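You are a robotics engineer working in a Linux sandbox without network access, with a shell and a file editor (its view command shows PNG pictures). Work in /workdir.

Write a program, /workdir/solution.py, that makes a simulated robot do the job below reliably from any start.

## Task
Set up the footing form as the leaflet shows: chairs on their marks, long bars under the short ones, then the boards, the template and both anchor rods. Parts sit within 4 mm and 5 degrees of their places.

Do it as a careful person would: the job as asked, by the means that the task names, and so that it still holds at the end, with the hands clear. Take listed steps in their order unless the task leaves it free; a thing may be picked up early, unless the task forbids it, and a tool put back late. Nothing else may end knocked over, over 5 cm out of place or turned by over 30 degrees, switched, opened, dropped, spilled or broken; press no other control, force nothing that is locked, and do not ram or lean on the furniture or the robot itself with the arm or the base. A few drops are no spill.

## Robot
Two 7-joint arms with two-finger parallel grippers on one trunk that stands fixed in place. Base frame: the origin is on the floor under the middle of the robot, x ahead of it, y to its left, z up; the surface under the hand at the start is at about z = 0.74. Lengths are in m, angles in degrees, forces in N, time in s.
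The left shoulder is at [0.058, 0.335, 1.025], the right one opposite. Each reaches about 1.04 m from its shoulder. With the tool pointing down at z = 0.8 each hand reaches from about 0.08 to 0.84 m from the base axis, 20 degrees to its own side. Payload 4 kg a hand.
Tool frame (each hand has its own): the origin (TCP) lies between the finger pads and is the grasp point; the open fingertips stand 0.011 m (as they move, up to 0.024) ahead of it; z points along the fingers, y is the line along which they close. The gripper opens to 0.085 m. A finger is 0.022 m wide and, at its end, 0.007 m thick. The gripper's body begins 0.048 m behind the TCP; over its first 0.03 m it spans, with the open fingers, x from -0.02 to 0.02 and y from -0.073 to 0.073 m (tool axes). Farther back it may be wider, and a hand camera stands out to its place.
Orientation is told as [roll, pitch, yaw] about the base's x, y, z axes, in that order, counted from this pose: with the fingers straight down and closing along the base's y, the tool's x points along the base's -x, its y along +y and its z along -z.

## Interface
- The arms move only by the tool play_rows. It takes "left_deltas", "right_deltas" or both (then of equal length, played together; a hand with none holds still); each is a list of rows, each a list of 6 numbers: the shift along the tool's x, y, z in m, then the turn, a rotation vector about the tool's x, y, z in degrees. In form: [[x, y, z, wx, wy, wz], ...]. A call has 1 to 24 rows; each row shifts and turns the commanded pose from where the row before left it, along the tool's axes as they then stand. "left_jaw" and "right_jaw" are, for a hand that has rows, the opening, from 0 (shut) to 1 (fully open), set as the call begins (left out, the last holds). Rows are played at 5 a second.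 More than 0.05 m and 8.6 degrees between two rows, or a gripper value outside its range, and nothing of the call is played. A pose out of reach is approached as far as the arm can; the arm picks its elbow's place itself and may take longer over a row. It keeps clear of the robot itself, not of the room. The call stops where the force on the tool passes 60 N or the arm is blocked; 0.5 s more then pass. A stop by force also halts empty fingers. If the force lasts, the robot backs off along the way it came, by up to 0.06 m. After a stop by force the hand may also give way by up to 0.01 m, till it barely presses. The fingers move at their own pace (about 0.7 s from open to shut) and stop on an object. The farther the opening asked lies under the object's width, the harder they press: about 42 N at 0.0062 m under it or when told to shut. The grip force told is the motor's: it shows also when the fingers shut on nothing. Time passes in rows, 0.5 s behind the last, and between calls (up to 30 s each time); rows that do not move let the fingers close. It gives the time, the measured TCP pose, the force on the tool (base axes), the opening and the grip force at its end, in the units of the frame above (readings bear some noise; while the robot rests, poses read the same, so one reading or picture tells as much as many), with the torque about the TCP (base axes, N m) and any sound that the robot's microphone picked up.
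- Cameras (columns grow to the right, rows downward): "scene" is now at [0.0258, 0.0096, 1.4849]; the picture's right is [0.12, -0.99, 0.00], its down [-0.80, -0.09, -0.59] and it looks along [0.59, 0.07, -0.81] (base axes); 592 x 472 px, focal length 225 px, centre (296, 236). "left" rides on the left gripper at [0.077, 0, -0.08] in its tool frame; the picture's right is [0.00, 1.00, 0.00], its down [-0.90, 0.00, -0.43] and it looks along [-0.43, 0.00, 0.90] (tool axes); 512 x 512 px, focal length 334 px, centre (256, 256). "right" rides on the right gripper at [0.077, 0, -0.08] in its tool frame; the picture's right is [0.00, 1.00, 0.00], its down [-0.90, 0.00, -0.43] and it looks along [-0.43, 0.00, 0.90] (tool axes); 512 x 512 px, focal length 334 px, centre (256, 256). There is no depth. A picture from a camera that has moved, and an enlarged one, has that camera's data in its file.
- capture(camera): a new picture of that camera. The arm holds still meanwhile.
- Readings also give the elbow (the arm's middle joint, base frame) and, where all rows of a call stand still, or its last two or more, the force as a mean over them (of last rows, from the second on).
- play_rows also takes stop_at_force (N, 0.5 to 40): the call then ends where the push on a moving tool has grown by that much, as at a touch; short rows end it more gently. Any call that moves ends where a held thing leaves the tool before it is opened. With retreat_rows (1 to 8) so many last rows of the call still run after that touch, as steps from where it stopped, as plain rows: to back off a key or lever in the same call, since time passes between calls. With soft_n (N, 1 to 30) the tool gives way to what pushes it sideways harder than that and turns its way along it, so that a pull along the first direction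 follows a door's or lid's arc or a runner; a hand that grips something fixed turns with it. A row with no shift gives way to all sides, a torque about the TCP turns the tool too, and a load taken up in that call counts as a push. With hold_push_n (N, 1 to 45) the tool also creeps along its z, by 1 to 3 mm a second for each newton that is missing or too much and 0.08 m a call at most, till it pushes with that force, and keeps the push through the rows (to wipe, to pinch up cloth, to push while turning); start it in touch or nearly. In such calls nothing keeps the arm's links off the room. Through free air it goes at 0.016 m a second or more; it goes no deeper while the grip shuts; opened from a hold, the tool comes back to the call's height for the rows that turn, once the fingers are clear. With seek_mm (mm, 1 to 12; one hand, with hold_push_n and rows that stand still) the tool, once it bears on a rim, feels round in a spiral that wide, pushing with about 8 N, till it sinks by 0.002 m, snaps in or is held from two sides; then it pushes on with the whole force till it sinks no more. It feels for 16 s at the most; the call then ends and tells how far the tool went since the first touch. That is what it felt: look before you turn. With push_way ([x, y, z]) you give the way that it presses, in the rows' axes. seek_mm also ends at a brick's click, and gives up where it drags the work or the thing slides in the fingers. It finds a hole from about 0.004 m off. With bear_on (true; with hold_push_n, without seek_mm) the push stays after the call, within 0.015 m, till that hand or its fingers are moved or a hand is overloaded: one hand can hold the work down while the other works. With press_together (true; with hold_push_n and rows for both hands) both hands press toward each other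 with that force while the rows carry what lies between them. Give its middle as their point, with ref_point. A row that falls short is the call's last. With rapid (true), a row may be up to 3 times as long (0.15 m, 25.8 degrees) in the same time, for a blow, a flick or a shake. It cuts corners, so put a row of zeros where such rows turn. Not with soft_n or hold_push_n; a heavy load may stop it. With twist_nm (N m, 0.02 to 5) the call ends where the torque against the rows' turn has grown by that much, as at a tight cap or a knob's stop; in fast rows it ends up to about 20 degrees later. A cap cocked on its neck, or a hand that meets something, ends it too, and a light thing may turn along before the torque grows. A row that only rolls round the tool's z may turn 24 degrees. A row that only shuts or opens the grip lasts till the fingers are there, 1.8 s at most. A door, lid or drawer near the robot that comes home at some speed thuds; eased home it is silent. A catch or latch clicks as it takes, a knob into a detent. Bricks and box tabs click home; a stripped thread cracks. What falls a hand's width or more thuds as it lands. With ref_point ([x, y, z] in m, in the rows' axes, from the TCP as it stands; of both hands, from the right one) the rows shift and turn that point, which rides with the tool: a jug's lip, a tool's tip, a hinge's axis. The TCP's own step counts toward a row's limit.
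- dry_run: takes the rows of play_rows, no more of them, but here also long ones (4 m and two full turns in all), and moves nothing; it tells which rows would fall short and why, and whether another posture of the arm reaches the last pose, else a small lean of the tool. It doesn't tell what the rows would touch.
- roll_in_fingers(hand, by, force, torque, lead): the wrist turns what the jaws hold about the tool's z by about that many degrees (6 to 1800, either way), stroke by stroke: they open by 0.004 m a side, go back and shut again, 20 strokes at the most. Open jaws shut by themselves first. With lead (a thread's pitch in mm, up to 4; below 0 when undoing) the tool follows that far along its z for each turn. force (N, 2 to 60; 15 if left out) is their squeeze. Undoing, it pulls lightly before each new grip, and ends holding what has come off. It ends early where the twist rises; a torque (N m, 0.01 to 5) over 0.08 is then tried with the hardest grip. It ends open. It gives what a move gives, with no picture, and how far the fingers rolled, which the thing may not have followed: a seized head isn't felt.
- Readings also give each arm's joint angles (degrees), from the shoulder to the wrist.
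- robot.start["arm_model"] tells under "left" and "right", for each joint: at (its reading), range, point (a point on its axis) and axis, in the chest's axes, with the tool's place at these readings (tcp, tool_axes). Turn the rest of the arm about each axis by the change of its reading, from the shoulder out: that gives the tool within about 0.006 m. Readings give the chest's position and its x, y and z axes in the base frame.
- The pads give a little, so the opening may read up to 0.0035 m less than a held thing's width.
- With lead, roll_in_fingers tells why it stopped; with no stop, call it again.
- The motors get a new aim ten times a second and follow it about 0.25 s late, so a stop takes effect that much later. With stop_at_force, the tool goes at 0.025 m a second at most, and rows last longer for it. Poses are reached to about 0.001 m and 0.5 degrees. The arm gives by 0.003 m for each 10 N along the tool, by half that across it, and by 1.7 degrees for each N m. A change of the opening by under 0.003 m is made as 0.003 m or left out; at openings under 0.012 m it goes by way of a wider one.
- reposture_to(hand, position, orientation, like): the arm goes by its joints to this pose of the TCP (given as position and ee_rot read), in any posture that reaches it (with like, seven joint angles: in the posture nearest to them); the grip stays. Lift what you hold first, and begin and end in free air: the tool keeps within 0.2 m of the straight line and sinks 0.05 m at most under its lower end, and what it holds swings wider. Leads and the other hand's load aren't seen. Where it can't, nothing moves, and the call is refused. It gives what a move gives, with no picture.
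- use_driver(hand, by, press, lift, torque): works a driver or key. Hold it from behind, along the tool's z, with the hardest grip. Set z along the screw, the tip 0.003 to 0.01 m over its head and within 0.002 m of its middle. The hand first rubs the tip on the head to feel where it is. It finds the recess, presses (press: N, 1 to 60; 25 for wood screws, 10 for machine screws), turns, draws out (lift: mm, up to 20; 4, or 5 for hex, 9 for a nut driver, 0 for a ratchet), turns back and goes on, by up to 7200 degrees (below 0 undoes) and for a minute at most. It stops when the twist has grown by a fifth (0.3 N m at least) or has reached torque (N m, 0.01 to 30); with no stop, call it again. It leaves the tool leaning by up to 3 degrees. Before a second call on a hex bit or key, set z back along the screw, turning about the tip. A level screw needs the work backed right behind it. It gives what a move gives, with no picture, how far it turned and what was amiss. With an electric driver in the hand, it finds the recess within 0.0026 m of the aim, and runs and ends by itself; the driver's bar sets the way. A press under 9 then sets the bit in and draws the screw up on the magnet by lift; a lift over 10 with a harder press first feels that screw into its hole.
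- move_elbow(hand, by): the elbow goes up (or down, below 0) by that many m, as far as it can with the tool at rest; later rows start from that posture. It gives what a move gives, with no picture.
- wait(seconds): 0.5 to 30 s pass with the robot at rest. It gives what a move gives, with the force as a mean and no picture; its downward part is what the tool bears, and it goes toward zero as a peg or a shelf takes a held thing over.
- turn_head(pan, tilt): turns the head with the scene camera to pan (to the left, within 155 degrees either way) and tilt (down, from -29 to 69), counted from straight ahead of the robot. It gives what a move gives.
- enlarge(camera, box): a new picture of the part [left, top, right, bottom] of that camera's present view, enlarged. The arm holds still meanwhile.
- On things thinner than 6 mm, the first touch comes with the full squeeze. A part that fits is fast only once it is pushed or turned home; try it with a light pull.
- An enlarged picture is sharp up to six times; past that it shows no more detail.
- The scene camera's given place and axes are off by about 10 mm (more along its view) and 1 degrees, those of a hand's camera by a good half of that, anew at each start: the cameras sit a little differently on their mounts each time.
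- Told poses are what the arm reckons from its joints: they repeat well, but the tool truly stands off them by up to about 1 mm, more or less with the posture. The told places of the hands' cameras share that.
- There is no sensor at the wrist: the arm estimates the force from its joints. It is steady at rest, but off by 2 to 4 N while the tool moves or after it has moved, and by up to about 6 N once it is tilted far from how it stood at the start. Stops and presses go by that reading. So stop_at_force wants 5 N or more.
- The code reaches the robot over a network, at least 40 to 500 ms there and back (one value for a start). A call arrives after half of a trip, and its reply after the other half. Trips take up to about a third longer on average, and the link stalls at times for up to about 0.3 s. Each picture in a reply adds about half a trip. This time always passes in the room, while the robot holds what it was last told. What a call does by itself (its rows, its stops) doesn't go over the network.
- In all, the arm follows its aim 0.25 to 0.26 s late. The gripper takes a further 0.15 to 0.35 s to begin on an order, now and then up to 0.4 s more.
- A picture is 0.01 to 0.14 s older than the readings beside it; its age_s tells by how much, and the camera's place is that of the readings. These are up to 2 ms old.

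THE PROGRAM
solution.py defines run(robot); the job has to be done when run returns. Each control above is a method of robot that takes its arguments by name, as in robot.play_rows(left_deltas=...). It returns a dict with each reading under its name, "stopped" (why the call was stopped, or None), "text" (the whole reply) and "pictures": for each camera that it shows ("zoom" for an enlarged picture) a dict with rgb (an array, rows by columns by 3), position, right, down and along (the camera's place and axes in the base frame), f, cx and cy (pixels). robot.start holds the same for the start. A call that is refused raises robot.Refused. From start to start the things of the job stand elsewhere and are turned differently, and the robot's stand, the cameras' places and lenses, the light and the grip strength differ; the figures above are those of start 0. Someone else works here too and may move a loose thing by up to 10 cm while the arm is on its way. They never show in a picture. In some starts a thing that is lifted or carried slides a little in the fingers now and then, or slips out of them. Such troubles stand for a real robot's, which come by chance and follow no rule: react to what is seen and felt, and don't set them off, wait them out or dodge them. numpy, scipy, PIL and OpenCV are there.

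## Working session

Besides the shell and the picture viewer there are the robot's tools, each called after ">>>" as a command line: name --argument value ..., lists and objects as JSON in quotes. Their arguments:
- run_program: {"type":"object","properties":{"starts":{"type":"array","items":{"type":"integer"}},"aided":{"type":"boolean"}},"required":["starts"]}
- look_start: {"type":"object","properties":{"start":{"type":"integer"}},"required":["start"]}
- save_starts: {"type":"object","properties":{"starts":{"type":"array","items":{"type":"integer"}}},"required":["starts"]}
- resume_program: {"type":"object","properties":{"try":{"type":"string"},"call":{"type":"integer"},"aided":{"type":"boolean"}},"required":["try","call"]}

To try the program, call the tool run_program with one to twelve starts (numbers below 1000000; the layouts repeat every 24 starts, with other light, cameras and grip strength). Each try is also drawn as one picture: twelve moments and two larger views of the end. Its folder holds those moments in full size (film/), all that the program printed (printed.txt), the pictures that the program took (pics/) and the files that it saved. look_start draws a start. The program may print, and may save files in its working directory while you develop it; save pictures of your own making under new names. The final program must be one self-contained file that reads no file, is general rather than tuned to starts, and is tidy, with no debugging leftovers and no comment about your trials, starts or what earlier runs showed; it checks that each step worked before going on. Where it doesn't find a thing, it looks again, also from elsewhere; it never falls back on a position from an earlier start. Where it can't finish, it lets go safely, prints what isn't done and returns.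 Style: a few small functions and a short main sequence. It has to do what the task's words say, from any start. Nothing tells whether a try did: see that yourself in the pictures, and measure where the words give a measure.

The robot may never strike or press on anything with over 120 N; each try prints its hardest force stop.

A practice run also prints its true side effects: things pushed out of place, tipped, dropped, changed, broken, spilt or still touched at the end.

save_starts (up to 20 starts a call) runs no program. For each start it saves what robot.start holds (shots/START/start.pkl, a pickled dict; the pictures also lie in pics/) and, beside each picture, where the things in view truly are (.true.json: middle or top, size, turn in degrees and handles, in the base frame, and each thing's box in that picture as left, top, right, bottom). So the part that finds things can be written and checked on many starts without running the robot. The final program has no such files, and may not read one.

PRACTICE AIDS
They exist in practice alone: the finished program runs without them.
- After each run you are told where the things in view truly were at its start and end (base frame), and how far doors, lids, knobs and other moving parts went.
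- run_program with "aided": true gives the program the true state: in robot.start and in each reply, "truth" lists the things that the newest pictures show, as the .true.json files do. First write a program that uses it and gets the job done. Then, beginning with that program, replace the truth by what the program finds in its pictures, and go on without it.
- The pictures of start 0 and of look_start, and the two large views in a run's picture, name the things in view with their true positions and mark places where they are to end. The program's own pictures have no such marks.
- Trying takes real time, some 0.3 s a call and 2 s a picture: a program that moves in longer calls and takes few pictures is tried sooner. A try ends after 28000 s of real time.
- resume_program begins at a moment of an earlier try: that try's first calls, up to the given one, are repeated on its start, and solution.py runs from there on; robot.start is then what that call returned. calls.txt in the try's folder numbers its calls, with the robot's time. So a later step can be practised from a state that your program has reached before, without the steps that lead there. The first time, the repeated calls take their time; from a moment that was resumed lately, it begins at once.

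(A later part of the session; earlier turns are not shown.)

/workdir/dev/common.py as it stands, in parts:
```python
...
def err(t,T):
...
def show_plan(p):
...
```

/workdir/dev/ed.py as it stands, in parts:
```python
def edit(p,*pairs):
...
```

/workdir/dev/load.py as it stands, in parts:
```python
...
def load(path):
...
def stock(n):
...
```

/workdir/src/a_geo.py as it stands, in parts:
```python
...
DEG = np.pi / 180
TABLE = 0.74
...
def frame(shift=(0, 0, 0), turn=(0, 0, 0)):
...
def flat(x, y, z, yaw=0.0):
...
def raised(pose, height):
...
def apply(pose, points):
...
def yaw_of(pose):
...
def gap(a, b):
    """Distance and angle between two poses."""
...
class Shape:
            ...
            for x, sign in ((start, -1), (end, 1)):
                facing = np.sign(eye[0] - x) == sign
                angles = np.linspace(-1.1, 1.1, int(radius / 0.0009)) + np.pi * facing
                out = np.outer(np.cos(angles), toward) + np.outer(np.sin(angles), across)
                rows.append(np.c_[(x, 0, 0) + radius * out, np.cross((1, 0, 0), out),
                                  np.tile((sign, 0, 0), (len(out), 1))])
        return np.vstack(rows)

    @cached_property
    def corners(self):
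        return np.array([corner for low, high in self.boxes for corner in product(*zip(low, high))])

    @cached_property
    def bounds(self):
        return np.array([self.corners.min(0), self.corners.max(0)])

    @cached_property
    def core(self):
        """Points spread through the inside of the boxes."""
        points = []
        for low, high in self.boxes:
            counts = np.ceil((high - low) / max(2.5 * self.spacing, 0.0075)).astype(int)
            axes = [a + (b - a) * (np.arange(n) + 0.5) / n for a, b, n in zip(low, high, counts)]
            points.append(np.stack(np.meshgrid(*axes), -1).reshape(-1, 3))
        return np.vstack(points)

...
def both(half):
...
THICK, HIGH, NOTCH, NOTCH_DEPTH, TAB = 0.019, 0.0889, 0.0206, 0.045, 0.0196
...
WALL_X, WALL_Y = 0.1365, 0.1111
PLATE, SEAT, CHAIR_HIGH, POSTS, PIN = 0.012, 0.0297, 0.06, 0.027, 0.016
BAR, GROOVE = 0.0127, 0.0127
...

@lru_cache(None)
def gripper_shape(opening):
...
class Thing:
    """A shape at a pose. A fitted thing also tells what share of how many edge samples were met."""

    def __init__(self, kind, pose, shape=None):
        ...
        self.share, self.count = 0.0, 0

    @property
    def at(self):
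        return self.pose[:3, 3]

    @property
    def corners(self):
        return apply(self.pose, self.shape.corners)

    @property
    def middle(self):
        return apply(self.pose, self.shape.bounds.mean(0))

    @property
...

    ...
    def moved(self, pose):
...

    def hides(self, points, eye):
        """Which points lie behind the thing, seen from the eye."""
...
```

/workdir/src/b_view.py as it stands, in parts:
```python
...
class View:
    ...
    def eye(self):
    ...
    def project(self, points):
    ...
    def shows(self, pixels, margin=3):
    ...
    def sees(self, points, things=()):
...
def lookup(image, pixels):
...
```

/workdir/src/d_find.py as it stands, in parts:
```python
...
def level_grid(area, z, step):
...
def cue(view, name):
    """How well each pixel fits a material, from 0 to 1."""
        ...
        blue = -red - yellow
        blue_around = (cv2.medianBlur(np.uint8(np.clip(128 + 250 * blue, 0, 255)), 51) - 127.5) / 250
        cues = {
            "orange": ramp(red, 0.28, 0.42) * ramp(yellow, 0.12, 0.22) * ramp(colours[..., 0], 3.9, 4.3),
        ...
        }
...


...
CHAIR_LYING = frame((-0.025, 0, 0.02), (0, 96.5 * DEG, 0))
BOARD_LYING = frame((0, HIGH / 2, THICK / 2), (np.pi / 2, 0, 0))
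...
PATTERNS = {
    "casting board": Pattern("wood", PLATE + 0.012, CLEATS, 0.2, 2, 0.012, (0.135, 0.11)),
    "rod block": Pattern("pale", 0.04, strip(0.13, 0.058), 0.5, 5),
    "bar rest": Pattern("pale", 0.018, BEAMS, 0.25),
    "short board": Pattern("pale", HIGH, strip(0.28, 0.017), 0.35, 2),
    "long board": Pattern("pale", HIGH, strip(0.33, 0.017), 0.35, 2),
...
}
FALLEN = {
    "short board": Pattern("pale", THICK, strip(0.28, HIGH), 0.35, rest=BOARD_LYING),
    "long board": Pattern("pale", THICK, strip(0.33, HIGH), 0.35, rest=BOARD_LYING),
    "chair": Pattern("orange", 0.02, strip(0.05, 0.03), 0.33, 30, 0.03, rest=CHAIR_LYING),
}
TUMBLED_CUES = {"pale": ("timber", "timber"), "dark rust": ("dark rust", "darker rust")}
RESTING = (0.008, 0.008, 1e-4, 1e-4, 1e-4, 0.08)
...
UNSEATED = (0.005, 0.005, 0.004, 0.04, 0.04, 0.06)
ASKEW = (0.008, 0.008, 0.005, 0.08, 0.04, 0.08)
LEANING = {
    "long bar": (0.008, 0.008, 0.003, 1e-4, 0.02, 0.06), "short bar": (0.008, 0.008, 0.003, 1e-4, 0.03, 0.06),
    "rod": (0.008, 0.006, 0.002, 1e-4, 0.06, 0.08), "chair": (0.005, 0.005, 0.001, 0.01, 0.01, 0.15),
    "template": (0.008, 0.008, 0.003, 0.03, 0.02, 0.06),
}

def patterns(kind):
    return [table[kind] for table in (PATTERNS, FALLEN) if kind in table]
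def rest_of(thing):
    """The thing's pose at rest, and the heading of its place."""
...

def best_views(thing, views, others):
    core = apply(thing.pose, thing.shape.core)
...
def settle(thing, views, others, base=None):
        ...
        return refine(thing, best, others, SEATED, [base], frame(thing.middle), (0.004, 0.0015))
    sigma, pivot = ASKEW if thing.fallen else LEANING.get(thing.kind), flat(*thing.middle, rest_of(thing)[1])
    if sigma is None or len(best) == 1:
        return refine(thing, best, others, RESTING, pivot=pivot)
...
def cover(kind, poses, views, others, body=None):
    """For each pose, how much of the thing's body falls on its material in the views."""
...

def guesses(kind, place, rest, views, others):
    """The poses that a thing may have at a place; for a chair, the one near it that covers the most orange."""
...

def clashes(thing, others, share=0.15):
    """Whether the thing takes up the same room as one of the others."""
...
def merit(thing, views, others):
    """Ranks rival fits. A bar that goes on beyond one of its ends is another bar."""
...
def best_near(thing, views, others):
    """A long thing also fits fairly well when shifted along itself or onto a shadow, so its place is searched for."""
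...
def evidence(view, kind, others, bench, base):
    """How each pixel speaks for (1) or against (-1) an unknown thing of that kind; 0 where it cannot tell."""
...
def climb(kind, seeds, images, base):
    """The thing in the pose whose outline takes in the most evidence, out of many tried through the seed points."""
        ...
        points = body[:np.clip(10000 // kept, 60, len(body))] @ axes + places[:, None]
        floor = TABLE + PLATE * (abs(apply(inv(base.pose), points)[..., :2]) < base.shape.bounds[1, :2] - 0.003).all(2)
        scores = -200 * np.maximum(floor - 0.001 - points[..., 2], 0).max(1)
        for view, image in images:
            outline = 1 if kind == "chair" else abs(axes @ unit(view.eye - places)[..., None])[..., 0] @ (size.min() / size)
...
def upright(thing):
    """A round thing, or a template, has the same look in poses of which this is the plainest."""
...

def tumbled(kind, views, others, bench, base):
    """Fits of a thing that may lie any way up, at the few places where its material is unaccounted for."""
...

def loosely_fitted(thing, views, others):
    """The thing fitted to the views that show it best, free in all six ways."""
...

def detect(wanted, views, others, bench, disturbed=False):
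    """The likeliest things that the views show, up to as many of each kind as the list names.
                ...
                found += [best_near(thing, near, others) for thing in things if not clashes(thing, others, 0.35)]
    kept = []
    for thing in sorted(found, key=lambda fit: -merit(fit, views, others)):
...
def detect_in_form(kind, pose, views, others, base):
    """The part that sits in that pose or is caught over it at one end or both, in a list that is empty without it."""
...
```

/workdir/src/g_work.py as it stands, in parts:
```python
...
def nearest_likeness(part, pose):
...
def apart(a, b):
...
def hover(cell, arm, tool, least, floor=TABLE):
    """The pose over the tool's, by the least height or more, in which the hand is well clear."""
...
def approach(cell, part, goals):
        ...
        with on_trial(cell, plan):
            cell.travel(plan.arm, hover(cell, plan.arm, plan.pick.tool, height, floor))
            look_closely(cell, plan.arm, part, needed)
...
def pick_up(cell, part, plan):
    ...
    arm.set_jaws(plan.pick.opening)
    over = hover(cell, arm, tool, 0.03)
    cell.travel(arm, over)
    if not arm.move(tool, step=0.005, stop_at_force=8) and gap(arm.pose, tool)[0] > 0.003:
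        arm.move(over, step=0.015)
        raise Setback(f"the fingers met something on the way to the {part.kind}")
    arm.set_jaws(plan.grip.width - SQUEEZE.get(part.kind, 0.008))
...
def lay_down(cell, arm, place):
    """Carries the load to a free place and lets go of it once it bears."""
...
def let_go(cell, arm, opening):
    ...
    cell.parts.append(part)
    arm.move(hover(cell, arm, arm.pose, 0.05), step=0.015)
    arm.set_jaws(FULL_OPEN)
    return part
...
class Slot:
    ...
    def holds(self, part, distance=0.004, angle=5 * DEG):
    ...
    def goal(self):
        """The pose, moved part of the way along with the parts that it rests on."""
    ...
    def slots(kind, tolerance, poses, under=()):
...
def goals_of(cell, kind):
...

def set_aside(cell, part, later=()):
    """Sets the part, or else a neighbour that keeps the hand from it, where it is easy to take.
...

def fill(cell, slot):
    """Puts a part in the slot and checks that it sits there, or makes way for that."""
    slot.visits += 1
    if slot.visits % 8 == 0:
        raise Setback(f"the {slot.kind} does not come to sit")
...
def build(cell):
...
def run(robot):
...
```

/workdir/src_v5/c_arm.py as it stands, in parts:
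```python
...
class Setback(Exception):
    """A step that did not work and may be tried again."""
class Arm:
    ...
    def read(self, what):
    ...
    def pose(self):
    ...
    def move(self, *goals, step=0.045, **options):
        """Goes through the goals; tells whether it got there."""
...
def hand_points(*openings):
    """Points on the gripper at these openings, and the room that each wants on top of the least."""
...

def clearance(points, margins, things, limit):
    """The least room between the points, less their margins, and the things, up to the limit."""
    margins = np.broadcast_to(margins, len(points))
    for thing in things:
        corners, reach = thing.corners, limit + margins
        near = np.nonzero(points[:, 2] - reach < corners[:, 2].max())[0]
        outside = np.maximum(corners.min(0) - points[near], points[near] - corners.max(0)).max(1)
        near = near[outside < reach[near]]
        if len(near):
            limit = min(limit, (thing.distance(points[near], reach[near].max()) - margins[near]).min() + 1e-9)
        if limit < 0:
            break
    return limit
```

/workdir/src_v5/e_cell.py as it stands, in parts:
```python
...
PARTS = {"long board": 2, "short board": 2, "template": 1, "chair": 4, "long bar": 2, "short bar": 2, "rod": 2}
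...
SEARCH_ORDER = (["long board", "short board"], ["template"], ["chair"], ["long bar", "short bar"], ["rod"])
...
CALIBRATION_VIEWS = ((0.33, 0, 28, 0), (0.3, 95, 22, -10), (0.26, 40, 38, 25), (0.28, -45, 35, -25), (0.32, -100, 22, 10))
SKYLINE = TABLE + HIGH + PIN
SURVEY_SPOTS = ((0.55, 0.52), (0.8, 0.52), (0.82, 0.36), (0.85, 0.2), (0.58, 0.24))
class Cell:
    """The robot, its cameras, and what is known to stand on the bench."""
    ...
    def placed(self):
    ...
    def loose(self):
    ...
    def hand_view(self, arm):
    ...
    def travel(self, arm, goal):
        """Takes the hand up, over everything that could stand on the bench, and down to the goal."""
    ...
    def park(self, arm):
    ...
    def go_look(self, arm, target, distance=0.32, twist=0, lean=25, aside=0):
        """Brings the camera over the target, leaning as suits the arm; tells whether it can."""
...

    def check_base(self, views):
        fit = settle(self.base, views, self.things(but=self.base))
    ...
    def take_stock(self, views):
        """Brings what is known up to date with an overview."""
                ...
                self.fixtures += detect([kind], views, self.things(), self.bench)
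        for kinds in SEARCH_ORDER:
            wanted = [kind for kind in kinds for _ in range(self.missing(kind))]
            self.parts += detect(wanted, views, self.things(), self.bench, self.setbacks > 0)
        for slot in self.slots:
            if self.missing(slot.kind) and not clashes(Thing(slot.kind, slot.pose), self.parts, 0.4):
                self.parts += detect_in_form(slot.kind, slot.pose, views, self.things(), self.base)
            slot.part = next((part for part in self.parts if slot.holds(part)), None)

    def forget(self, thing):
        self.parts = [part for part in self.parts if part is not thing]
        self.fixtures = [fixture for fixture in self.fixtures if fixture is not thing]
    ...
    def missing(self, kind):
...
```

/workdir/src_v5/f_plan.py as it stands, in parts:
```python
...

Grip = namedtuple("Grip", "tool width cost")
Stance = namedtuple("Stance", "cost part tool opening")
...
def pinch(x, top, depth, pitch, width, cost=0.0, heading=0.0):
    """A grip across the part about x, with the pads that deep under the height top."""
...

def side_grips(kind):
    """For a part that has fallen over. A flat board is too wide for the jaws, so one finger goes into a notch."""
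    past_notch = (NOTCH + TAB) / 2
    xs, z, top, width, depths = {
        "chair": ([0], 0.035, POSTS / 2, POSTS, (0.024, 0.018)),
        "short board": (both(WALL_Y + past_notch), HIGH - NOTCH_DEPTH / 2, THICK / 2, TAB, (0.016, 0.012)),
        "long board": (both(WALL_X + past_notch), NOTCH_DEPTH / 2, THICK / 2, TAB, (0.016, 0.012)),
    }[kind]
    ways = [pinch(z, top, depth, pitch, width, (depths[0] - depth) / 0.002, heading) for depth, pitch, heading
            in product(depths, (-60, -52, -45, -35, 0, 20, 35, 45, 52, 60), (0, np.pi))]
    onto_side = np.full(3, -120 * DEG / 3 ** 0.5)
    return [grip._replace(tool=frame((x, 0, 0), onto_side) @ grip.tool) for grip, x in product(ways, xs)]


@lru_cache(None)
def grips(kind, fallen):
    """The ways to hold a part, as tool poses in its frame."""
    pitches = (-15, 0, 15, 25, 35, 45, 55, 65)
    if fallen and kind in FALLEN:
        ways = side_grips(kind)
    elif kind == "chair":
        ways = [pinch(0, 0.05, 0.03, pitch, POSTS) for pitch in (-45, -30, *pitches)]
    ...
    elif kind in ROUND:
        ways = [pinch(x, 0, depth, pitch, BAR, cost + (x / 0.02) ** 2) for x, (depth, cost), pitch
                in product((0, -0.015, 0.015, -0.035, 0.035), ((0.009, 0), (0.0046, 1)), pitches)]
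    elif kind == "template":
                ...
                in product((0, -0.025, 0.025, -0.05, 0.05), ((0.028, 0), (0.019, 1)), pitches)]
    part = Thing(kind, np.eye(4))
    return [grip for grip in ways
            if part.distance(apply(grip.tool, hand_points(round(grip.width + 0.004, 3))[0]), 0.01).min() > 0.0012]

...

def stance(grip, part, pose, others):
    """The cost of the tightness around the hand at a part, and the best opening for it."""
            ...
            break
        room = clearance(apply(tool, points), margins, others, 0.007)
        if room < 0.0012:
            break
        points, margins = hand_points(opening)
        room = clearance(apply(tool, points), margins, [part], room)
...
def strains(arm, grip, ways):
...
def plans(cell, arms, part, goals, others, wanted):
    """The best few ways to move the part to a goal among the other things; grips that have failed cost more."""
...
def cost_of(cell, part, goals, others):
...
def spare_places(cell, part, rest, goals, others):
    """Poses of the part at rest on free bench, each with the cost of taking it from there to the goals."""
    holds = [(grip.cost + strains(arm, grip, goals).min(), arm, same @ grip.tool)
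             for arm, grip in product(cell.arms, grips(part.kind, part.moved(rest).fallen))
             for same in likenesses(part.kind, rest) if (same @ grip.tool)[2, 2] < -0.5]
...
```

```bash
cd /workdir; cat > /tmp/e.py <<'E'
exec(open('dev/ed.py').read())
edit('src/d_find.py',
(('FALLEN = {','TUMBLED_CUES'),'''FALLEN = {"short board": BOARD_LYING, "long board": BOARD_LYING, "chair": CHAIR_LYING}
'''),
('''ASKEW = (0.008, 0.008, 0.005, 0.08, 0.04, 0.08)
''',''),
(('def patterns(kind):','def best_views('),'''def rests(thing):
    """The poses in which the thing is to stand and, if it has fallen over, in which it lies."""
    return [PATTERNS[thing.kind].rest] + [FALLEN[thing.kind]] if thing.fallen and thing.kind in FALLEN else [
        PATTERNS[thing.kind].rest]


def heading_of(thing):
    return yaw_of(thing.pose @ inv(rests(thing)[-1]))


def lying_flat(thing, others=()):
    """The thing if it lay flat where it is: on the bench, on the casting board, or a bar in the bar rest."""
    support = TABLE
    for other in others:
        x, y, _ = abs(apply(inv(other.pose), thing.middle))
        support += GROOVE * (other.kind == "bar rest" and thing.kind.endswith("bar") and x < 0.07 and y < 0.05)
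        support += PLATE * (other.kind == "casting board" and other.spans(thing.middle))
    level = thing.moved(flat(0, 0, support, heading_of(thing)) @ rests(thing)[-1])
    return level.moved(frame((thing.middle - level.middle) * (1, 1, 0)) @ level.pose)


'''),
('''    sigma, pivot = ASKEW if thing.fallen else LEANING.get(thing.kind), flat(*thing.middle, rest_of(thing)[1])
''','''    if thing.fallen and len(best) > 1:
        return loosely_fitted(thing, best, others)
    sigma, pivot = LEANING.get(thing.kind), flat(*thing.middle, heading_of(thing))
'''),
(('def guesses(','def clashes('),'''def guesses(kind, place, views, others):
    """The poses that a thing may have at a place; for a chair, the one near it that covers the most orange."""
    if kind != "chair":
        return [place @ flat(0, 0, 0, turn) @ PATTERNS[kind].rest for turn in (0, np.pi)[:1 + (kind == "rod")]]
    for reach, yaws in ((0.016, np.arange(0, 90, 10) * DEG), (0.004, np.linspace(-9, 9, 5) * DEG)):
        steps = np.linspace(-reach, reach, 7)
        tries = [place @ flat(x, y, 0, yaw) for x, y, yaw in product(steps, steps, yaws)]
        place = tries[cover(kind, tries, views, others).argmax()]
    return [place]


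'''),
('''        floor = TABLE + PLATE * (abs(apply(inv(base.pose), points)[..., :2]) < base.shape.bounds[1, :2] - 0.003).all(2)
        scores = -200 * np.maximum(floor - 0.001 - points[..., 2], 0).max(1)
''','''        scores = -200 * np.maximum(TABLE + PLATE * base.spans(points) - 0.001 - points[..., 2], 0).max(1)
'''),
(('def tumbled(','def loosely_fitted('),'''def tumbled(kind, count, views, others, bench, base):
    """Fits of things that may lie any way up, where their material is unaccounted for; the best come first."""
    images = [(view, evidence(view, kind, others, bench, base)) for view in views]
    grid = np.vstack([level_grid(bench, TABLE + z, 0.004) for z in (0.006, 0.018, 0.03, 0.045, 0.06, 0.08, 0.1, 0.12)])
    values = np.array([lookup(image, view.project(grid)) for view, image in images])
    scores = values.sum(0) / ((values != 0).sum(0) + 1.5)
    seeds, fits = grid[scores > max(0.45 * scores.max(), 0.05)], []
    seeds = seeds[np.min([other.distance(seeds, 0.003) for other in others], 0) > 0.002]
    for _ in range(7 + count):
        if len(seeds) < 8 or sum(fit.share > 0.82 and fit.count > 150 for fit in fits) >= count:
            break
        guess = climb(kind, seeds, [pair for pair in images if pair[0].shows(pair[0].project(seeds)).any()], base)
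        seeds, middle = seeds[guess.distance(seeds, 0.03) > 0.02], frame(guess.shape.bounds.mean(0))
        flips = [guess.moved(guess.pose @ middle @ frame(turn=(0, flip, 0)) @ inv(middle)) for flip in (0, np.pi)]
        fit = max((loosely_fitted(upright(flip), views, others) for flip in flips), key=lambda fit: fit.share)
        fits += [fit] * (not clashes(fit, others))
    return sorted(fits, key=lambda fit: -merit(fit, views, others))


'''),
(('def detect(wanted','    kept = []'),'''def detect(wanted, views, others, bench, fits=()):
    """The likeliest things that stand or lie on the bench or are among the fits, as many as the list of kinds names."""
    found, area = list(fits), np.add(bench, (-0.02, 0, -0.02, 0.02))
    for kind in sorted(set(wanted)):
        for support in (TABLE, TABLE + GROOVE)[:1 + (kind in ("long bar", "short bar"))]:
            for place in PATTERNS[kind].places(views, others, area, support):
                near = [view for view in views if view.shows(view.project(place[:3, 3]), -60)]
                things = [Thing(kind, pose) for pose in guesses(kind, place, near, others)]
                found += [best_near(thing, near, others) for thing in things if not clashes(thing, others, 0.35)]
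'''),
)
edit('src/d_find.py',(('def rests(thing):','def heading_of('),'''def rests(thing):
    """The pose in which the thing is to stand and, if it has fallen over, the one in which it lies."""
    standing = PATTERNS[thing.kind].rest
    return [standing, FALLEN[thing.kind]] if thing.fallen and thing.kind in FALLEN else [standing]


'''))
edit('src/a_geo.py',
('''    def hides(self, points, eye):''','''    def spans(self, points):
        """Which points lie over or under a level thing."""
        return (abs(apply(inv(self.pose), points)[..., :2]) < self.shape.bounds[1, :2] - 0.003).all(-1)

    def hides(self, points, eye):'''))
edit('src/e_cell.py',
('''SKYLINE =''','''CLOSE_VIEWS = ((0, 10, 0), (70, 35, 70), (-70, 35, -70))
SKYLINE ='''),
('''    def check_base(self''','''    def close_views(self, thing):
        """Pictures of it from three sides."""
        arm = min(self.arms, key=lambda arm: norm(arm.shoulder - thing.middle))
        distance = max(0.27, 1.1 * np.ptp(thing.shape.bounds[:, 0]))
        views = [self.hand_view(arm) for view in CLOSE_VIEWS if self.go_look(arm, thing.middle, distance, *view)]
        self.park(arm)
        return views

    def track_down(self, kind, views):
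        """Fits of missing parts that may have tumbled. The views gain close ones of the likeliest places."""
        def fits():
            return tumbled(kind, self.missing(kind), views, self.things(), self.bench, self.base)
        for fit in fits()[:self.missing(kind)]:
            views += self.close_views(fit)
        return fits()

    def check_base(self'''),
(('''        for kinds in SEARCH_ORDER:''','    def forget('),'''        for kinds in SEARCH_ORDER:
            fits = [fit for kind in kinds if self.setbacks and self.missing(kind) for fit in self.track_down(kind, views)]
            wanted = [kind for kind in kinds for _ in range(self.missing(kind))]
            self.parts += detect(wanted, views, self.things(), self.bench, fits)
        for slot in self.slots:
            if self.missing(slot.kind) and not clashes(Thing(slot.kind, slot.pose), self.parts, 0.4):
                self.parts += detect_in_form(slot.kind, slot.pose, views, self.things(), self.base)
            slot.part = next((part for part in self.parts if slot.holds(part)), None)

'''),
)
edit('src/f_plan.py',
('Grip = namedtuple("Grip", "tool width cost")','Grip = namedtuple("Grip", "tool width cost run_in", defaults=[0])'),
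(('def side_grips(','@lru_cache'),'''def side_grips(kind):
    """For a part that has fallen over.

    A flat board is too wide for the jaws, so one finger goes into a notch; it has to run in along its own length.
    """
    past_notch = (NOTCH + TAB) / 2
    xs, zs, top, width, depths = {
        "chair": ([0], (0.035, 0.043, 0.027), POSTS / 2, POSTS, (0.024, 0.018, 0.011)),
        "short board": (both(WALL_Y + past_notch), [HIGH - NOTCH_DEPTH / 2], THICK / 2, TAB, (0.016, 0.012)),
        "long board": (both(WALL_X + past_notch), [NOTCH_DEPTH / 2], THICK / 2, TAB, (0.016, 0.012)),
    }[kind]
    ways = [pinch(z, top, depth, pitch, width, (depths[0] - depth + abs(z - zs[0]) / 2) / 0.002, heading)
            for z, depth, pitch, heading in product(zs, depths, (-60, -52, -45, -35, 0, 20, 35, 45, 52, 60), (0, np.pi))]
    onto_side, run_in = np.full(3, -120 * DEG / 3 ** 0.5), 0 if kind == "chair" else 0.04
    return [grip._replace(tool=frame((x, 0, 0), onto_side) @ grip.tool, run_in=run_in) for grip, x in product(ways, xs)]


'''),
('''    if fallen and kind in FALLEN:
        ways = side_grips(kind)
    elif kind == "chair":''','''    if kind == "chair":'''),
('''        ways = [pinch(x, 0, depth, pitch, BAR, cost + (x / 0.02) ** 2) for x, (depth, cost), pitch
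                in product((0, -0.015, 0.015, -0.035, 0.035), ((0.009, 0), (0.0046, 1)), pitches)]''',
'''        ways = [pinch(x, 0, depth, pitch, BAR, cost + (x / 0.02) ** 2) for x, (depth, cost), pitch
                in product((0, *both(0.015), *both(0.035), *both(0.055), *both(0.072)), ((0.009, 0), (0.0046, 1)), pitches)]'''),
('''    part = Thing(kind, np.eye(4))
    return [grip for grip in ways
''','''    part = Thing(kind, np.eye(4))
    return [grip for grip in ways + (side_grips(kind) if fallen and kind in FALLEN else [])
'''),
('''def stance(grip, part, pose, others):''','''def backed_off(tool, grip):
    """From where the hand runs in to the grip; over that, it goes straight up and down."""
    return tool @ frame((0, 0, -grip.run_in))


def stance(grip, part, pose, others):'''),
('''        room = clearance(apply(tool, points), margins, others, 0.007)
        if room < 0.0012:
            break
''','''        room = 0.007
        for passed in (tool, raised(backed_off(tool, grip), 0.012), raised(backed_off(tool, grip), 0.028)):
            room = clearance(apply(passed, points), margins, others, room) if room > 0.0012 else room
        if room < 0.0012:
            break
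'''),
('''    holds = [(grip.cost + strains(arm, grip, goals).min(), arm, same @ grip.tool)
             for arm, grip in product(cell.arms, grips(part.kind, part.moved(rest).fallen))''','''    holds = [(grip.cost + strains(arm, grip, goals).min(), arm, same @ grip.tool)
             for arm, grip in product(cell.arms, grips(part.kind, part.moved(rest).fallen))'''),
)
edit('src/g_work.py',
('''    over = hover(cell, arm, tool, 0.03)
    cell.travel(arm, over)
    if not arm.move(tool, step=0.005, stop_at_force=8) and gap(arm.pose, tool)[0] > 0.003:
        arm.move(over, step=0.015)
''','''    entry = backed_off(tool, plan.grip)
    over = hover(cell, arm, entry, 0.03)
    cell.travel(arm, over)
    if not arm.move(entry, tool, step=0.005, stop_at_force=8) and gap(arm.pose, tool)[0] > 0.003:
        arm.move(backed_off(arm.pose, plan.grip), over, step=0.015)
'''),
('''    arm.move(hover(cell, arm, arm.pose, 0.05), step=0.015)
''','''    entry = backed_off(arm.pose, arm.plan.grip)
    arm.move(entry, hover(cell, arm, entry, 0.05), step=0.01 if arm.plan.grip.run_in else 0.015)
'''),
('hover(cell, plan.arm, plan.pick.tool, height, floor))','hover(cell, plan.arm, backed_off(plan.pick.tool, plan.grip), height, floor))'),
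(('def set_aside(','def fill('),'''def covering(cell, part):
    """The parts that lie over the part, the highest first. A standing rod passes through the template."""
    if part.kind == "rod" and part.pose[2, 0] > 0.7:
        return []
    way = np.vstack([apply(raised(part.pose, height), part.shape.core) for height in np.arange(0.004, 0.13, 0.004)])
    over = [other for other in cell.parts if other is not part and other.distance(way, 0.001).min() < 0]
    return sorted(over, key=lambda other: -other.middle[2])


def astray(cell, part):
    """Whether a loose part has fallen over or lies on the casting board."""
    return part.fallen or cell.base.spans(apply(part.pose, part.shape.core)).any()


def set_aside(cell, part, later=(), waiting=()):
    """Sets the part where it is easy to take, or else first a part that keeps the hand from it.

    One that has fallen over is stood up, or else laid where that can be done.
    """
    waiting = (*waiting, part)
    for other in covering(cell, part):
        if other not in waiting:
            return set_aside(cell, other, later, waiting)
    stages = [goals_of(cell, part.kind)]
    for rest in rests(part):
        stages.append(stages[-1] and spare_places(cell, part, rest, stages[-1], [*cell.things(but=part), *later]))
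    neighbours = sorted((other for other in cell.parts if other not in waiting and apart(part, other) < 0.12),
                        key=lambda other: apart(part, other) + 0.03 * (other in cell.placed()))
    for count, places in product(range(len(neighbours) + 1), filter(None, stages[1:])):
        others = [other for other in cell.things(but=part) if other not in neighbours[:count]]
        if cost_of(cell, part, places, others) < np.inf:
            if count:
                return set_aside(cell, neighbours[count - 1], later, waiting)
            return move_part(cell, part, places, lambda plan: lay_down(cell, plan.arm, plan.place))
    raise Setback(f"there is no way to move the {part.kind}")


def in_the_way(cell, slot, part):
    """What has to be moved before the part goes into the slot, and the things to come that it has to keep clear of."""
    kinds = [other.kind for other in cell.slots]
    for other in cell.loose():
        if other is not part and astray(cell, other):
            return other, []
    for other in cell.slots[::-1]:
        if other.part and kinds.index(other.kind) > kinds.index(slot.kind):
            return other.part, []
    if slot.kind == "short board" and slot.visits <= 4:
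        walls = [Thing(other.kind, other.pose) for other in cell.slots if other.kind != "rod" and not other.part]
        for rod in cell.loose():
            if rod.kind == "rod" and cost_of(cell, rod, goals_of(cell, "rod"), cell.things(but=rod) + walls) > 14:
                return rod, walls
    return None


def choose_part(cell, slot, goals):
    """The part that lies at the slot already, or astray, or else is easiest to bring; and the cost of that."""
    parts = [part for part in cell.loose() if part.kind == slot.kind]
    if not parts:
        raise Setback(f"no {slot.kind} is to be seen")
    near = [part for part in parts if apart(part, Thing(slot.kind, slot.pose)) < 0.01]
    costs = {part: np.inf if part.fallen or covering(cell, part) else cost_of(cell, part, goals, cell.things(but=part))
             for part in near or [part for part in parts if astray(cell, part)] or parts}
    return min(costs.items(), key=lambda choice: choice[1])


'''),
('slot.visits % 8 == 0','slot.visits % 12 == 0'),
)
E
python3 /tmp/e.py; cat > dev/t7.py <<'E'
exec(open('dev/load.py').read())
def move_part(c,part,goals,put):
    P=plans(c,c.arms,part,goals,c.things(but=part),5); stage=put.__qualname__.startswith('set_aside')
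    if stage or P[0].cost>9 or VERB: print('   STAGE' if stage else '  ',part.kind,'placed'*(part in c.placed()),'fallen'*bool(part.fallen),part.at.round(2),show_plan(P[0]))
    c.forget(part); c.parts.append(part)
    if stage: part.pose=lying_flat(part.moved(P[0].place.part)).pose
    else: part.pose=nearest_likeness(part.moved(P[0].place.part),put.__closure__[1].cell_contents.goal())
    return None,part
def inspect(c,arm,part,goal): part.pose=goal
Cell.close_views=lambda c,t:[]
VERB=False
if __name__=='__main__':
  for n in sys.argv[1:]:
    t1=time.time()
    if n.isdigit(): c=stock(int(n))
    else:
        c,vs,T=load(n); old=list(c.parts); c.take_stock(vs)
        for t in c.parts:
            if not any(t is o for o in old): print('   new',err(t,T),'up',t.pose[2,:3].round(2))
    print('layout',n,f'{time.time()-t1:.0f}s',[k for k in PARTS if c.missing(k)]); t1=time.time()
    try: build(c)
    except Setback as e: print('  SETBACK',e)
    print(f'  plan {time.time()-t1:.0f}s')
E
dev/par.sh dev/t7.py runs/019_start107/data3.pkl runs/019_start111/data6.pkl runs/019_start113/data3.pkl runs/019_start102/data3.pkl
```

```text
layout runs/019_start107/data3.pkl 3s []
   STAGE short bar placed  [0.65 0.18 0.8 ] l 2.0 g[-1. 22.] [c0.0 lean15 tw13 L0.537 o31] [c1.0 lean15 tw-7 L0.605 o31]
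   STAGE long bar placed  [0.59 0.11 0.79] r 2.1 g[-1. 22.] [c0.1 lean15 tw52 L0.649 o31] [c1.1 lean15 tw-10 L0.623 o31]
   STAGE long bar placed  [0.69 0.11 0.79] l 3.6 g[-1. 22.] [c0.4 lean15 tw-80 L0.661 o31] [c2.2 lean15 tw36 L0.483 o31]
   STAGE short bar   [0.61 0.   0.76] r 10.9 g[15. 20.] [c8.1 lean0 tw-30 L0.665 o21] [c1.0 lean0 tw21 L0.577 o31]
  plan 48s
   new chair [ 1.   0.3 -1.2] dy-1.6 s0.92/635 up [-0.03  0.99 -0.11]
layout runs/019_start113/data3.pkl 6s []
   STAGE chair  fallen [0.8  0.24 0.77] r 12.6 g[ 0. 34.] [c2.0 lean42 tw-27 L0.712 o45] [c1.8 lean41 tw36 L0.537 o45]
   STAGE chair  fallen [ 0.8  -0.38  0.76] r 1.8 g[ 0. 42.] [c0.0 lean51 tw20 L0.478 o45] [c1.1 lean45 tw-90 L0.684 o45]
   STAGE rod   [ 0.83 -0.22  0.76] r 23.5 g[ 2. 34.] [c7.4 lean21 tw-5 L0.666 o21] [c8.1 lean21 tw41 L0.448 o21]
   STAGE rod   [ 0.78 -0.28  0.76] r 19.3 g[-35.  22.] [c10.6 lean38 tw5 L0.529 o21] [c5.0 lean34 tw137 L0.622 o31]
  plan 193s
layout runs/019_start111/data6.pkl 45s ['rod']
   STAGE chair  fallen [ 0.62 -0.02  0.77] r 14.9 g[ 0. 35.] [c5.8 lean7 tw-25 L0.717 o35] [c2.3 lean6 tw-58 L0.551 o45]
   STAGE chair  fallen [ 0.58 -0.36  0.76] r 2.7 g[ 0. 41.] [c0.1 lean41 tw-55 L0.620 o45] [c0.6 lean55 tw-69 L0.368 o45]
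   STAGE rod   [ 0.84 -0.21  0.76] r 6.1 g[-24.  18.] [c1.5 lean22 tw-50 L0.693 o25] [c2.6 lean22 tw115 L0.489 o31]
  SETBACK no rod is to be seen
  plan 126s
   new long board [-0.7 -0.4  1. ] dy1.6 s0.96/720 up [0.02 0.99 0.13]
layout runs/019_start102/data3.pkl 8s []
   STAGE long board  fallen [0.61 0.65 0.76] l 7.2 g[-157.   30.] [c2.2 lean27 tw-81 L0.474 o32] [c3.0 lean55 tw-100 L0.456 o32]
  plan 26s
```

```bash
cd /workdir; cat > /tmp/t.py <<'E'
import cProfile,pstats
src=open('dev/t7.py').read().split("if __name__")[0]; exec(src)
c,vs,T=load('runs/019_start113/data3.pkl'); c.take_stock(vs)
print([(k,f,len(grips(k,f))) for k in PARTS for f in (False,True)][:8],len(grips('long bar',False)),len(grips('rod',False)),len(hand_points(0.027,0.045)[0]))
cProfile.run('build(c)','/tmp/prof'); pstats.Stats('/tmp/prof').sort_stats('cumtime').print_stats(16)
E
python3 /tmp/t.py | cut -c1-150 | grep -v "^$" | tail -24; python3 dev/t22.py runs/019_start111/data6.pkl 0.817 -0.227 0.75 0.11 fit
```

```text
   STAGE chair  fallen [ 0.8  -0.38  0.76] r 1.8 g[ 0. 42.] [c0.0 lean51 tw20 L0.478 o45] [c1.1 lean45 tw-90 L0.684 o45]
   STAGE rod   [ 0.83 -0.22  0.76] r 23.5 g[ 2. 34.] [c7.4 lean21 tw-5 L0.666 o21] [c8.1 lean21 tw41 L0.448 o21]
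   STAGE rod   [ 0.78 -0.28  0.76] r 19.3 g[-35.  22.] [c10.6 lean38 tw5 L0.529 o21] [c5.0 lean34 tw137 L0.622 o31]
Tue Dec 29 05:28:19 2026    /tmp/prof
         46957671 function calls (46957651 primitive calls) in 198.970 seconds
   Ordered by: cumulative time
   List reduced from 284 to 16 due to restriction <16>
   ncalls  tottime  percall  cumtime  percall filename:lineno(function)
        1    0.000    0.000  198.970  198.970 {built-in method builtins.exec}
        1    0.000    0.000  198.970  198.970 <string>:1(<module>)
        1    0.000    0.000  198.970  198.970 /workdir/src/g_work.py:473(build)
       16    0.001    0.000  198.970   12.436 /workdir/src/g_work.py:409(fill)
      137    0.138    0.001  193.971    1.416 /workdir/src/f_plan.py:167(plans)
        4    0.000    0.000  178.119   44.530 /workdir/src/g_work.py:358(set_aside)
     7660    0.294    0.000  177.979    0.023 /workdir/src/f_plan.py:156(best_stance)
    59649    1.433    0.000  177.512    0.003 /workdir/src/f_plan.py:127(stance)
      121    0.027    0.000  176.015    1.455 /workdir/src/f_plan.py:185(cost_of)
   101301   68.895    0.001  170.968    0.002 /workdir/src/c_arm.py:164(clearance)
        6    0.091    0.015  157.477   26.246 /workdir/src/f_plan.py:189(spare_places)
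  6881903   82.242    0.000   82.242    0.000 {method 'reduce' of 'numpy.ufunc' objects}
  4488130    1.676    0.000   76.928    0.000 {method 'max' of 'numpy.ndarray' objects}
       16    0.004    0.000   17.995    1.125 <string>:2(move_part)
    59081    5.188    0.000   16.152    0.000 /workdir/src/a_geo.py:395(distance)
[{'name': 'anchor rod', 'centre': [0.812, -0.254, 0.753], 'size': [0.032, 0.032, 0.115], 'yaw': 91.0, 'tilt': 83, 'foot_top_z': [0.729, 0.778]}, {'name': 'anchor rod', 'centre': [0.822, -0.199, 0.753], 'size': [0.032, 0.032, 0.115], 'yaw': 57.0, 'tilt': 83, 'foot_top_z': [0.73, 0.777]}]
```

View /tmp/crop.jpg

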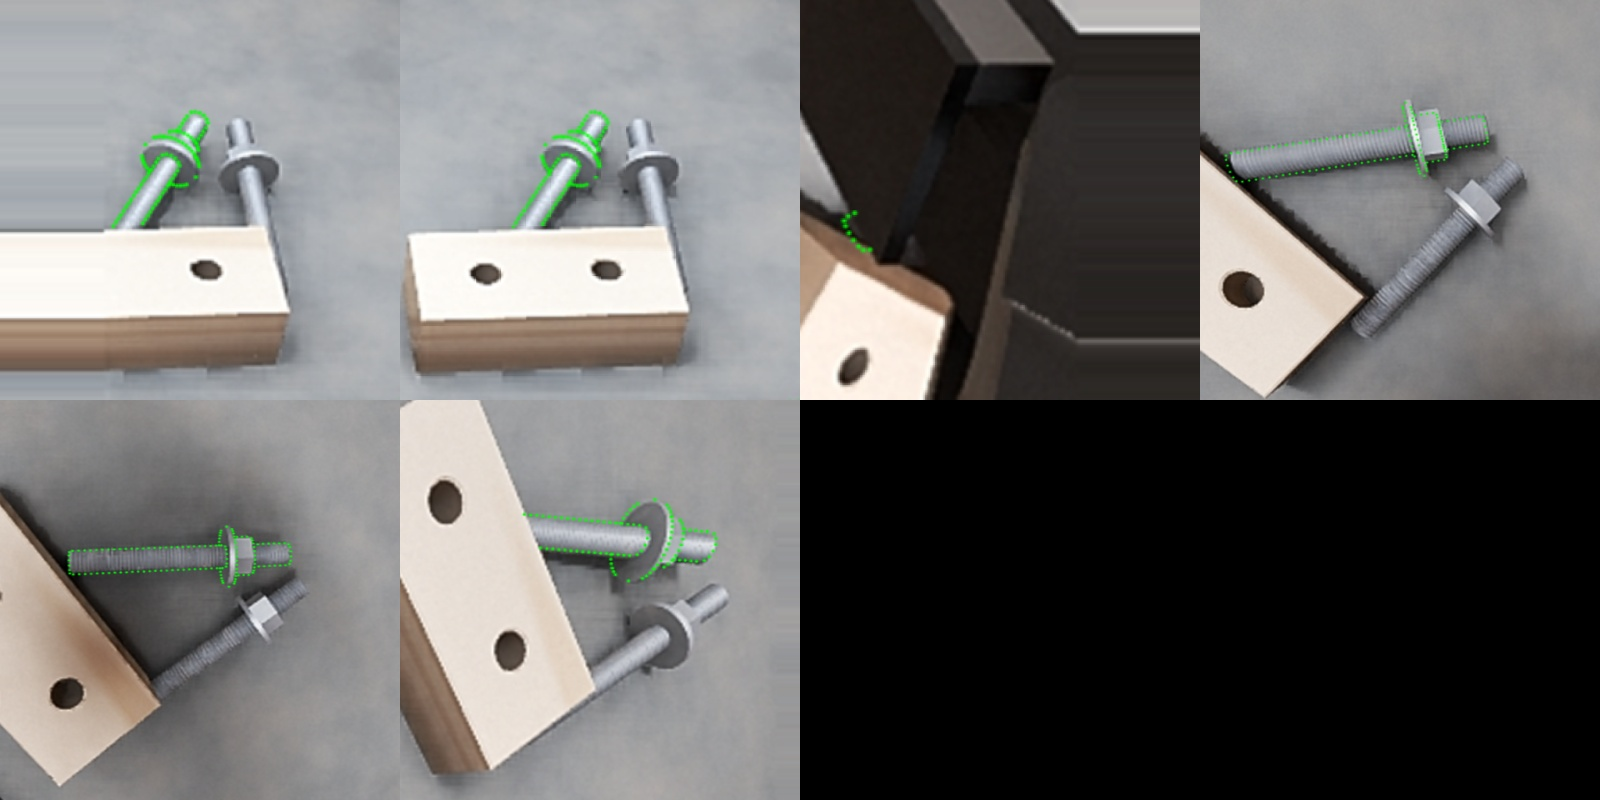

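```bash
cd /workdir; cat > /tmp/t.py <<'E'
exec(open('dev/t25.py').read().split("if __name__")[0])
for n in (0,1,6):
    c,vs,T=load(f'runs/019_start111/data{n}.pkl'); c.setbacks=0; c.take_stock(vs); rods=[t for t in c.parts if t.kind=='rod']; print(n,[err(t,T) for t in rods])
    oth=[t for t in c.things() if t.kind!='rod']; area=np.add(c.bench, (-0.02, 0, -0.02, 0.02))
    for pl in PATTERNS['rod'].places(vs,oth,area,TABLE)[:5]:
        near=[v for v in vs if v.shows(v.project(pl[:3,3]),-60)]
        F=[best_near(Thing('rod',p),near,oth) for p in guesses('rod',pl,near,oth)]; f=max(F,key=lambda f:f.share)
        print('  ',pl[:2,3].round(3),round(yaw_of(pl)/DEG),err(f,T),'cover',cover('rod',[f.pose],vs,oth).round(2),clashes(f,oth),clashes(f,rods))
    for f in tumbled('rod',2,vs,oth,c.bench,c.base)[:3]: print('   T',err(f,T),cover('rod',[f.pose],vs,oth).round(2))
ims=[]; P=np.array((0.817,-0.227,0.75))
for v in [v for v in vs if v.sees(P[None])[0]][:5]:
    h=int(0.11*v.focal/norm(v.eye-P)); ims.append(cv2.resize(cv2.getRectSubPix(np.uint8(cue(v,'steel')*255),(2*h,2*h),tuple(map(float,v.project(P)))),(250,250)))
cv2.imwrite('/tmp/crop.jpg',np.hstack(ims))
E
python3 /tmp/t.py
```

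```text
0 []
   [0.642 0.36 ] 0 rod [-1.842e+02  5.607e+02  1.000e-01] dy31.1 s0.24/102 cover [1.] False False
   [0.644 0.406] 0 rod [-190.9  602.5    7.1] dy38.1 s0.66/78 cover [0.9] False False
   [0.686 0.45 ] 5 rod [-1.574e+02  6.485e+02  1.000e-01] dy38.1 s0.49/197 cover [0.8] False False
   [ 0.424 -0.14 ] 95 rod [-3.819e+02  9.050e+01  1.000e-01] dy-86.7 s0.60/317 cover [0.77] False False
   [0.822 0.778] 0 rod [-5.500e+00  9.743e+02  1.000e-01] dy24.5 s0.28/129 cover [0.58] False False
   T rod [-98.2 559.4  32.1] dy28.5 s0.47/198 [0.78]
   T rod [-98.4 560.5  31.2] dy30.7 s0.43/194 [0.78]
   T rod [-135.8  560.9   33.2] dy30.5 s0.40/173 [0.85]
1 ['rod [-0.2 -1.6  0.1] dy0.1 s0.90/446']
   [0.554 0.36 ] 0 rod [-276.3  559.8    5.3] dy32.3 s0.48/151 cover [0.66] True False
   [0.65  0.408] 0 rod [-1.578e+02  6.087e+02  1.000e-01] dy33.2 s0.60/86 cover [0.88] False False
   [0.826 0.778] 0 rod [-22.7 976.3  -1.4] dy24.0 s0.51/72 cover [0.7] False False
   [ 0.424 -0.256] 85 rod [-382.2   -3.7    2.8] dy88.4 s0.60/310 cover [0.58] False False
   [0.76  0.472] 5 rod [-57.3 690.5   1.5] dy35.7 s0.70/70 cover [0.01] True False
6 ['rod [-0.2 -1.6  0.1] dy-0.2 s0.00/0']
   [0.554 0.36 ] 0 rod [-2.585e+02  5.595e+02  1.000e-01] dy31.6 s0.47/138 cover [0.86] False False
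   [0.65  0.408] 0 rod [-135.8  608.5    1.5] dy33.5 s0.71/77 cover [0.72] False False
   [0.826 0.778] 0 rod [ 21.4 977.5  -2.8] dy40.0 s0.50/60 cover [0.83] False False
   [0.762 0.472] 5 rod [-4.890e+01  6.721e+02  1.000e-01] dy37.0 s0.14/93 cover [0.65] True False
   [ 0.642 -0.25 ] 90 rod [-1.699e+02  1.340e+01  1.000e-01] dy82.5 s0.65/353 cover [0.5] False False
```

View /tmp/crop.jpg

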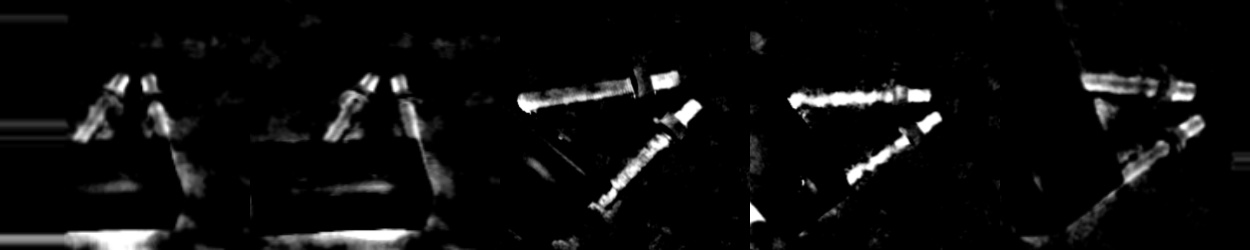

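```bash
cd /workdir; cat > dev/t26.py <<'E'
exec(open('dev/load.py').read())
for p in sys.argv[1:]:
    c,vs,T=load(p); n=int(p.split('start')[1].split('/')[0]); 
    try: s=stock(n%24)
    except Exception: continue
    oth=[t for t in s.things() if t.kind!='rod']; R=[np.array(t['centre'][:2]) for t in T if t['name']=='anchor rod']
    if not R: R=[t.middle[:2] for t in s.parts if t.kind=='rod']
    P=PATTERNS['rod'].places(vs,oth,np.add(s.bench,(-0.02,0,-0.02,0.02)),TABLE)
    print(n,len(P),sorted({next((i for i,q in enumerate(P) if norm(q[:2,3]-r)<0.03),99) for r in R}),end=' | ')
E
L="$(cat dev/surveys.txt) $(ls runs/019_start{111,107,113,102,104,119,96,98,100,117}/data0.pkl)"; dev/par.sh dev/t26.py $L; echo; cat > /tmp/e.py <<'E'
exec(open('dev/ed.py').read())
edit('src/d_find.py',
('''        blue_around = (cv2.medianBlur(np.uint8(np.clip(128 + 250 * blue, 0, 255)), 51) - 127.5) / 250
''','''        blue_around = (cv2.medianBlur(np.uint8(128 + 250 * blue * (abs(blue) < 0.08)), 51) - 127.5) / 250
'''))
edit('src/c_arm.py',
(('def clearance(',None),'''def clearance(points, margins, things, limit):
    """The least room between the points, less their margins, and the things, up to the limit."""
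    margins, columns = np.broadcast_to(margins, len(points)), points.T.copy()
    for thing in things:
        (low, high), reach = thing.extent, limit + margins
        near = np.arange(len(points))
        for axis in (2, 0, 1):
            values = columns[axis, near]
            near = near[(values - reach[near] < high[axis]) & (values + reach[near] > low[axis])]
        if len(near):
            limit = min(limit, (thing.distance(points[near], reach[near].max()) - margins[near]).min() + 1e-9)
        if limit < 0:
            break
    return limit
'''))
edit('src/a_geo.py',('''    @property
    def middle(self):''','''    @property
    def extent(self):
        """The lowest and highest corner of a box around it, in the base's axes."""
        half = abs(self.pose[:3, :3]) @ (self.shape.bounds[1] - self.shape.bounds[0]) / 2
        return self.middle - half, self.middle + half

    @property
    def middle(self):'''),
('''        return apply(self.pose, self.shape.bounds.mean(0))''','''        return apply(self.pose, self.shape.middle)'''),
('''    @cached_property
    def core(self):''','''    @cached_property
    def middle(self):
        return self.bounds.mean(0)

    @cached_property
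    def size(self):
        return self.bounds[1] - self.bounds[0]

    @cached_property
    def core(self):'''),
('(self.shape.bounds[1] - self.shape.bounds[0]) / 2','self.shape.size / 2'))
E
python3 /tmp/e.py; dev/par.sh dev/t26.py $L
```

```text
24 12 [0, 1] | 50 12 [0, 1] | 52 12 [1, 3] | 30 12 [1, 3] | 56 12 [0, 2] | 58 12 [0, 1] | 60 12 [0, 1] | 38 12 [1, 2] | 64 12 [0, 1] | 66 12 [1, 2] | 68 12 [0, 2] | 70 12 [1, 3] | 100 12 [1, 3] | 104 12 [2, 3] | 111 12 [11, 99] | 117 12 [1, 2] | 96 12 [0, 5] | 25 12 [2, 3] | 51 12 [1, 2] | 53 12 [0, 1] | 55 12 [0, 3] | 57 12 [0, 5] | 59 12 [1, 6] | 61 12 [3, 4] | 63 12 [0, 2] | 65 12 [0, 1] | 67 12 [0, 2] | 69 12 [0, 3] | 71 12 [0, 9] | 102 12 [3, 4] | 107 12 [3, 4] | 113 12 [2, 3] | 119 12 [0, 4] | 98 12 [0, 5] | 
24 5 [0, 1] | 50 7 [0, 1] | 52 6 [0, 1] | 30 10 [0, 1] | 56 8 [0, 1] | 58 8 [0, 1] | 60 9 [0, 1] | 38 4 [0, 1] | 64 9 [0, 1] | 66 8 [0, 1] | 68 6 [0, 1] | 70 6 [0, 1] | 100 12 [0, 1] | 104 6 [0, 1] | 111 8 [0, 1] | 117 6 [0, 1] | 96 12 [0, 1] | 25 6 [0, 1] | 51 9 [0, 1] | 53 9 [0, 1] | 55 12 [0, 2] | 57 9 [0, 3] | 59 6 [0, 1] | 61 6 [0, 1] | 63 8 [0, 1] | 65 9 [0, 1] | 67 10 [0, 1] | 69 9 [0, 1] | 71 6 [0, 1] | 102 9 [0, 1] | 107 8 [0, 1] | 113 12 [0, 1] | 119 8 [0, 1] | 98 12 [0, 1] | 
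```

```bash
cd /workdir; cat > /tmp/t.py <<'E'
import cProfile,pstats
src=open('dev/t7.py').read().split("if __name__")[0]; exec(src)
c,vs,T=load('runs/019_start113/data3.pkl'); c.take_stock(vs)
print([(k,f,len(grips(k,f))) for k in PARTS for f in (False,True)][:8],len(grips('long bar',False)),len(grips('rod',False)),len(hand_points(0.027,0.045)[0]))
sp=spare_places
def spare_places(*a):
    t=time.time(); r=sp(*a); print('spare',a[1].kind,len(a[3]),len(r),round(time.time()-t)); return r
cProfile.run('build(c)','/tmp/prof'); pstats.Stats('/tmp/prof').sort_stats('tottime').print_stats(6)
E
python3 /tmp/t.py | cut -c1-190 | grep -v "^$" | tail -24
```

```text
[('long board', False, 70), ('long board', True, 138), ('short board', False, 72), ('short board', True, 140), ('template', False, 35), ('template', True, 35), ('chair', False, 10), ('chair'
spare chair 16 16 0
spare chair 16 64 13
   STAGE chair  fallen [0.8  0.24 0.77] r 12.6 g[ 0. 34.] [c2.0 lean42 tw-27 L0.712 o45] [c1.8 lean41 tw36 L0.537 o45]
spare chair 16 16 0
spare chair 16 64 15
   STAGE chair  fallen [ 0.8  -0.38  0.76] r 1.8 g[ 0. 42.] [c0.0 lean51 tw20 L0.478 o45] [c1.1 lean45 tw-90 L0.684 o45]
spare rod 60 105 30
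   STAGE rod   [ 0.83 -0.22  0.76] r 23.5 g[ 2. 34.] [c7.4 lean21 tw-5 L0.666 o21] [c8.1 lean21 tw41 L0.448 o21]
spare rod 60 105 31
   STAGE rod   [ 0.78 -0.28  0.76] r 19.3 g[-35.  22.] [c10.6 lean38 tw5 L0.529 o21] [c5.0 lean34 tw137 L0.622 o31]
Tue Dec 29 05:35:01 2026    /tmp/prof
         32510857 function calls (32510837 primitive calls) in 118.036 seconds
   Ordered by: internal time
   List reduced from 285 to 6 due to restriction <6>
   ncalls  tottime  percall  cumtime  percall filename:lineno(function)
   101301   56.605    0.001   89.465    0.001 /workdir/src/c_arm.py:164(clearance)
  3098126   10.264    0.000   10.590    0.000 /workdir/src/a_geo.py:44(apply)
  1055510    8.832    0.000    8.832    0.000 {method 'reduce' of 'numpy.ufunc' objects}
  1457287    5.804    0.000   15.299    0.000 /workdir/src/a_geo.py:376(extent)
   113344    5.339    0.000   15.216    0.000 /workdir/src/c_arm.py:71(strain)
    59505    5.185    0.000   16.316    0.000 /workdir/src/a_geo.py:409(distance)
```

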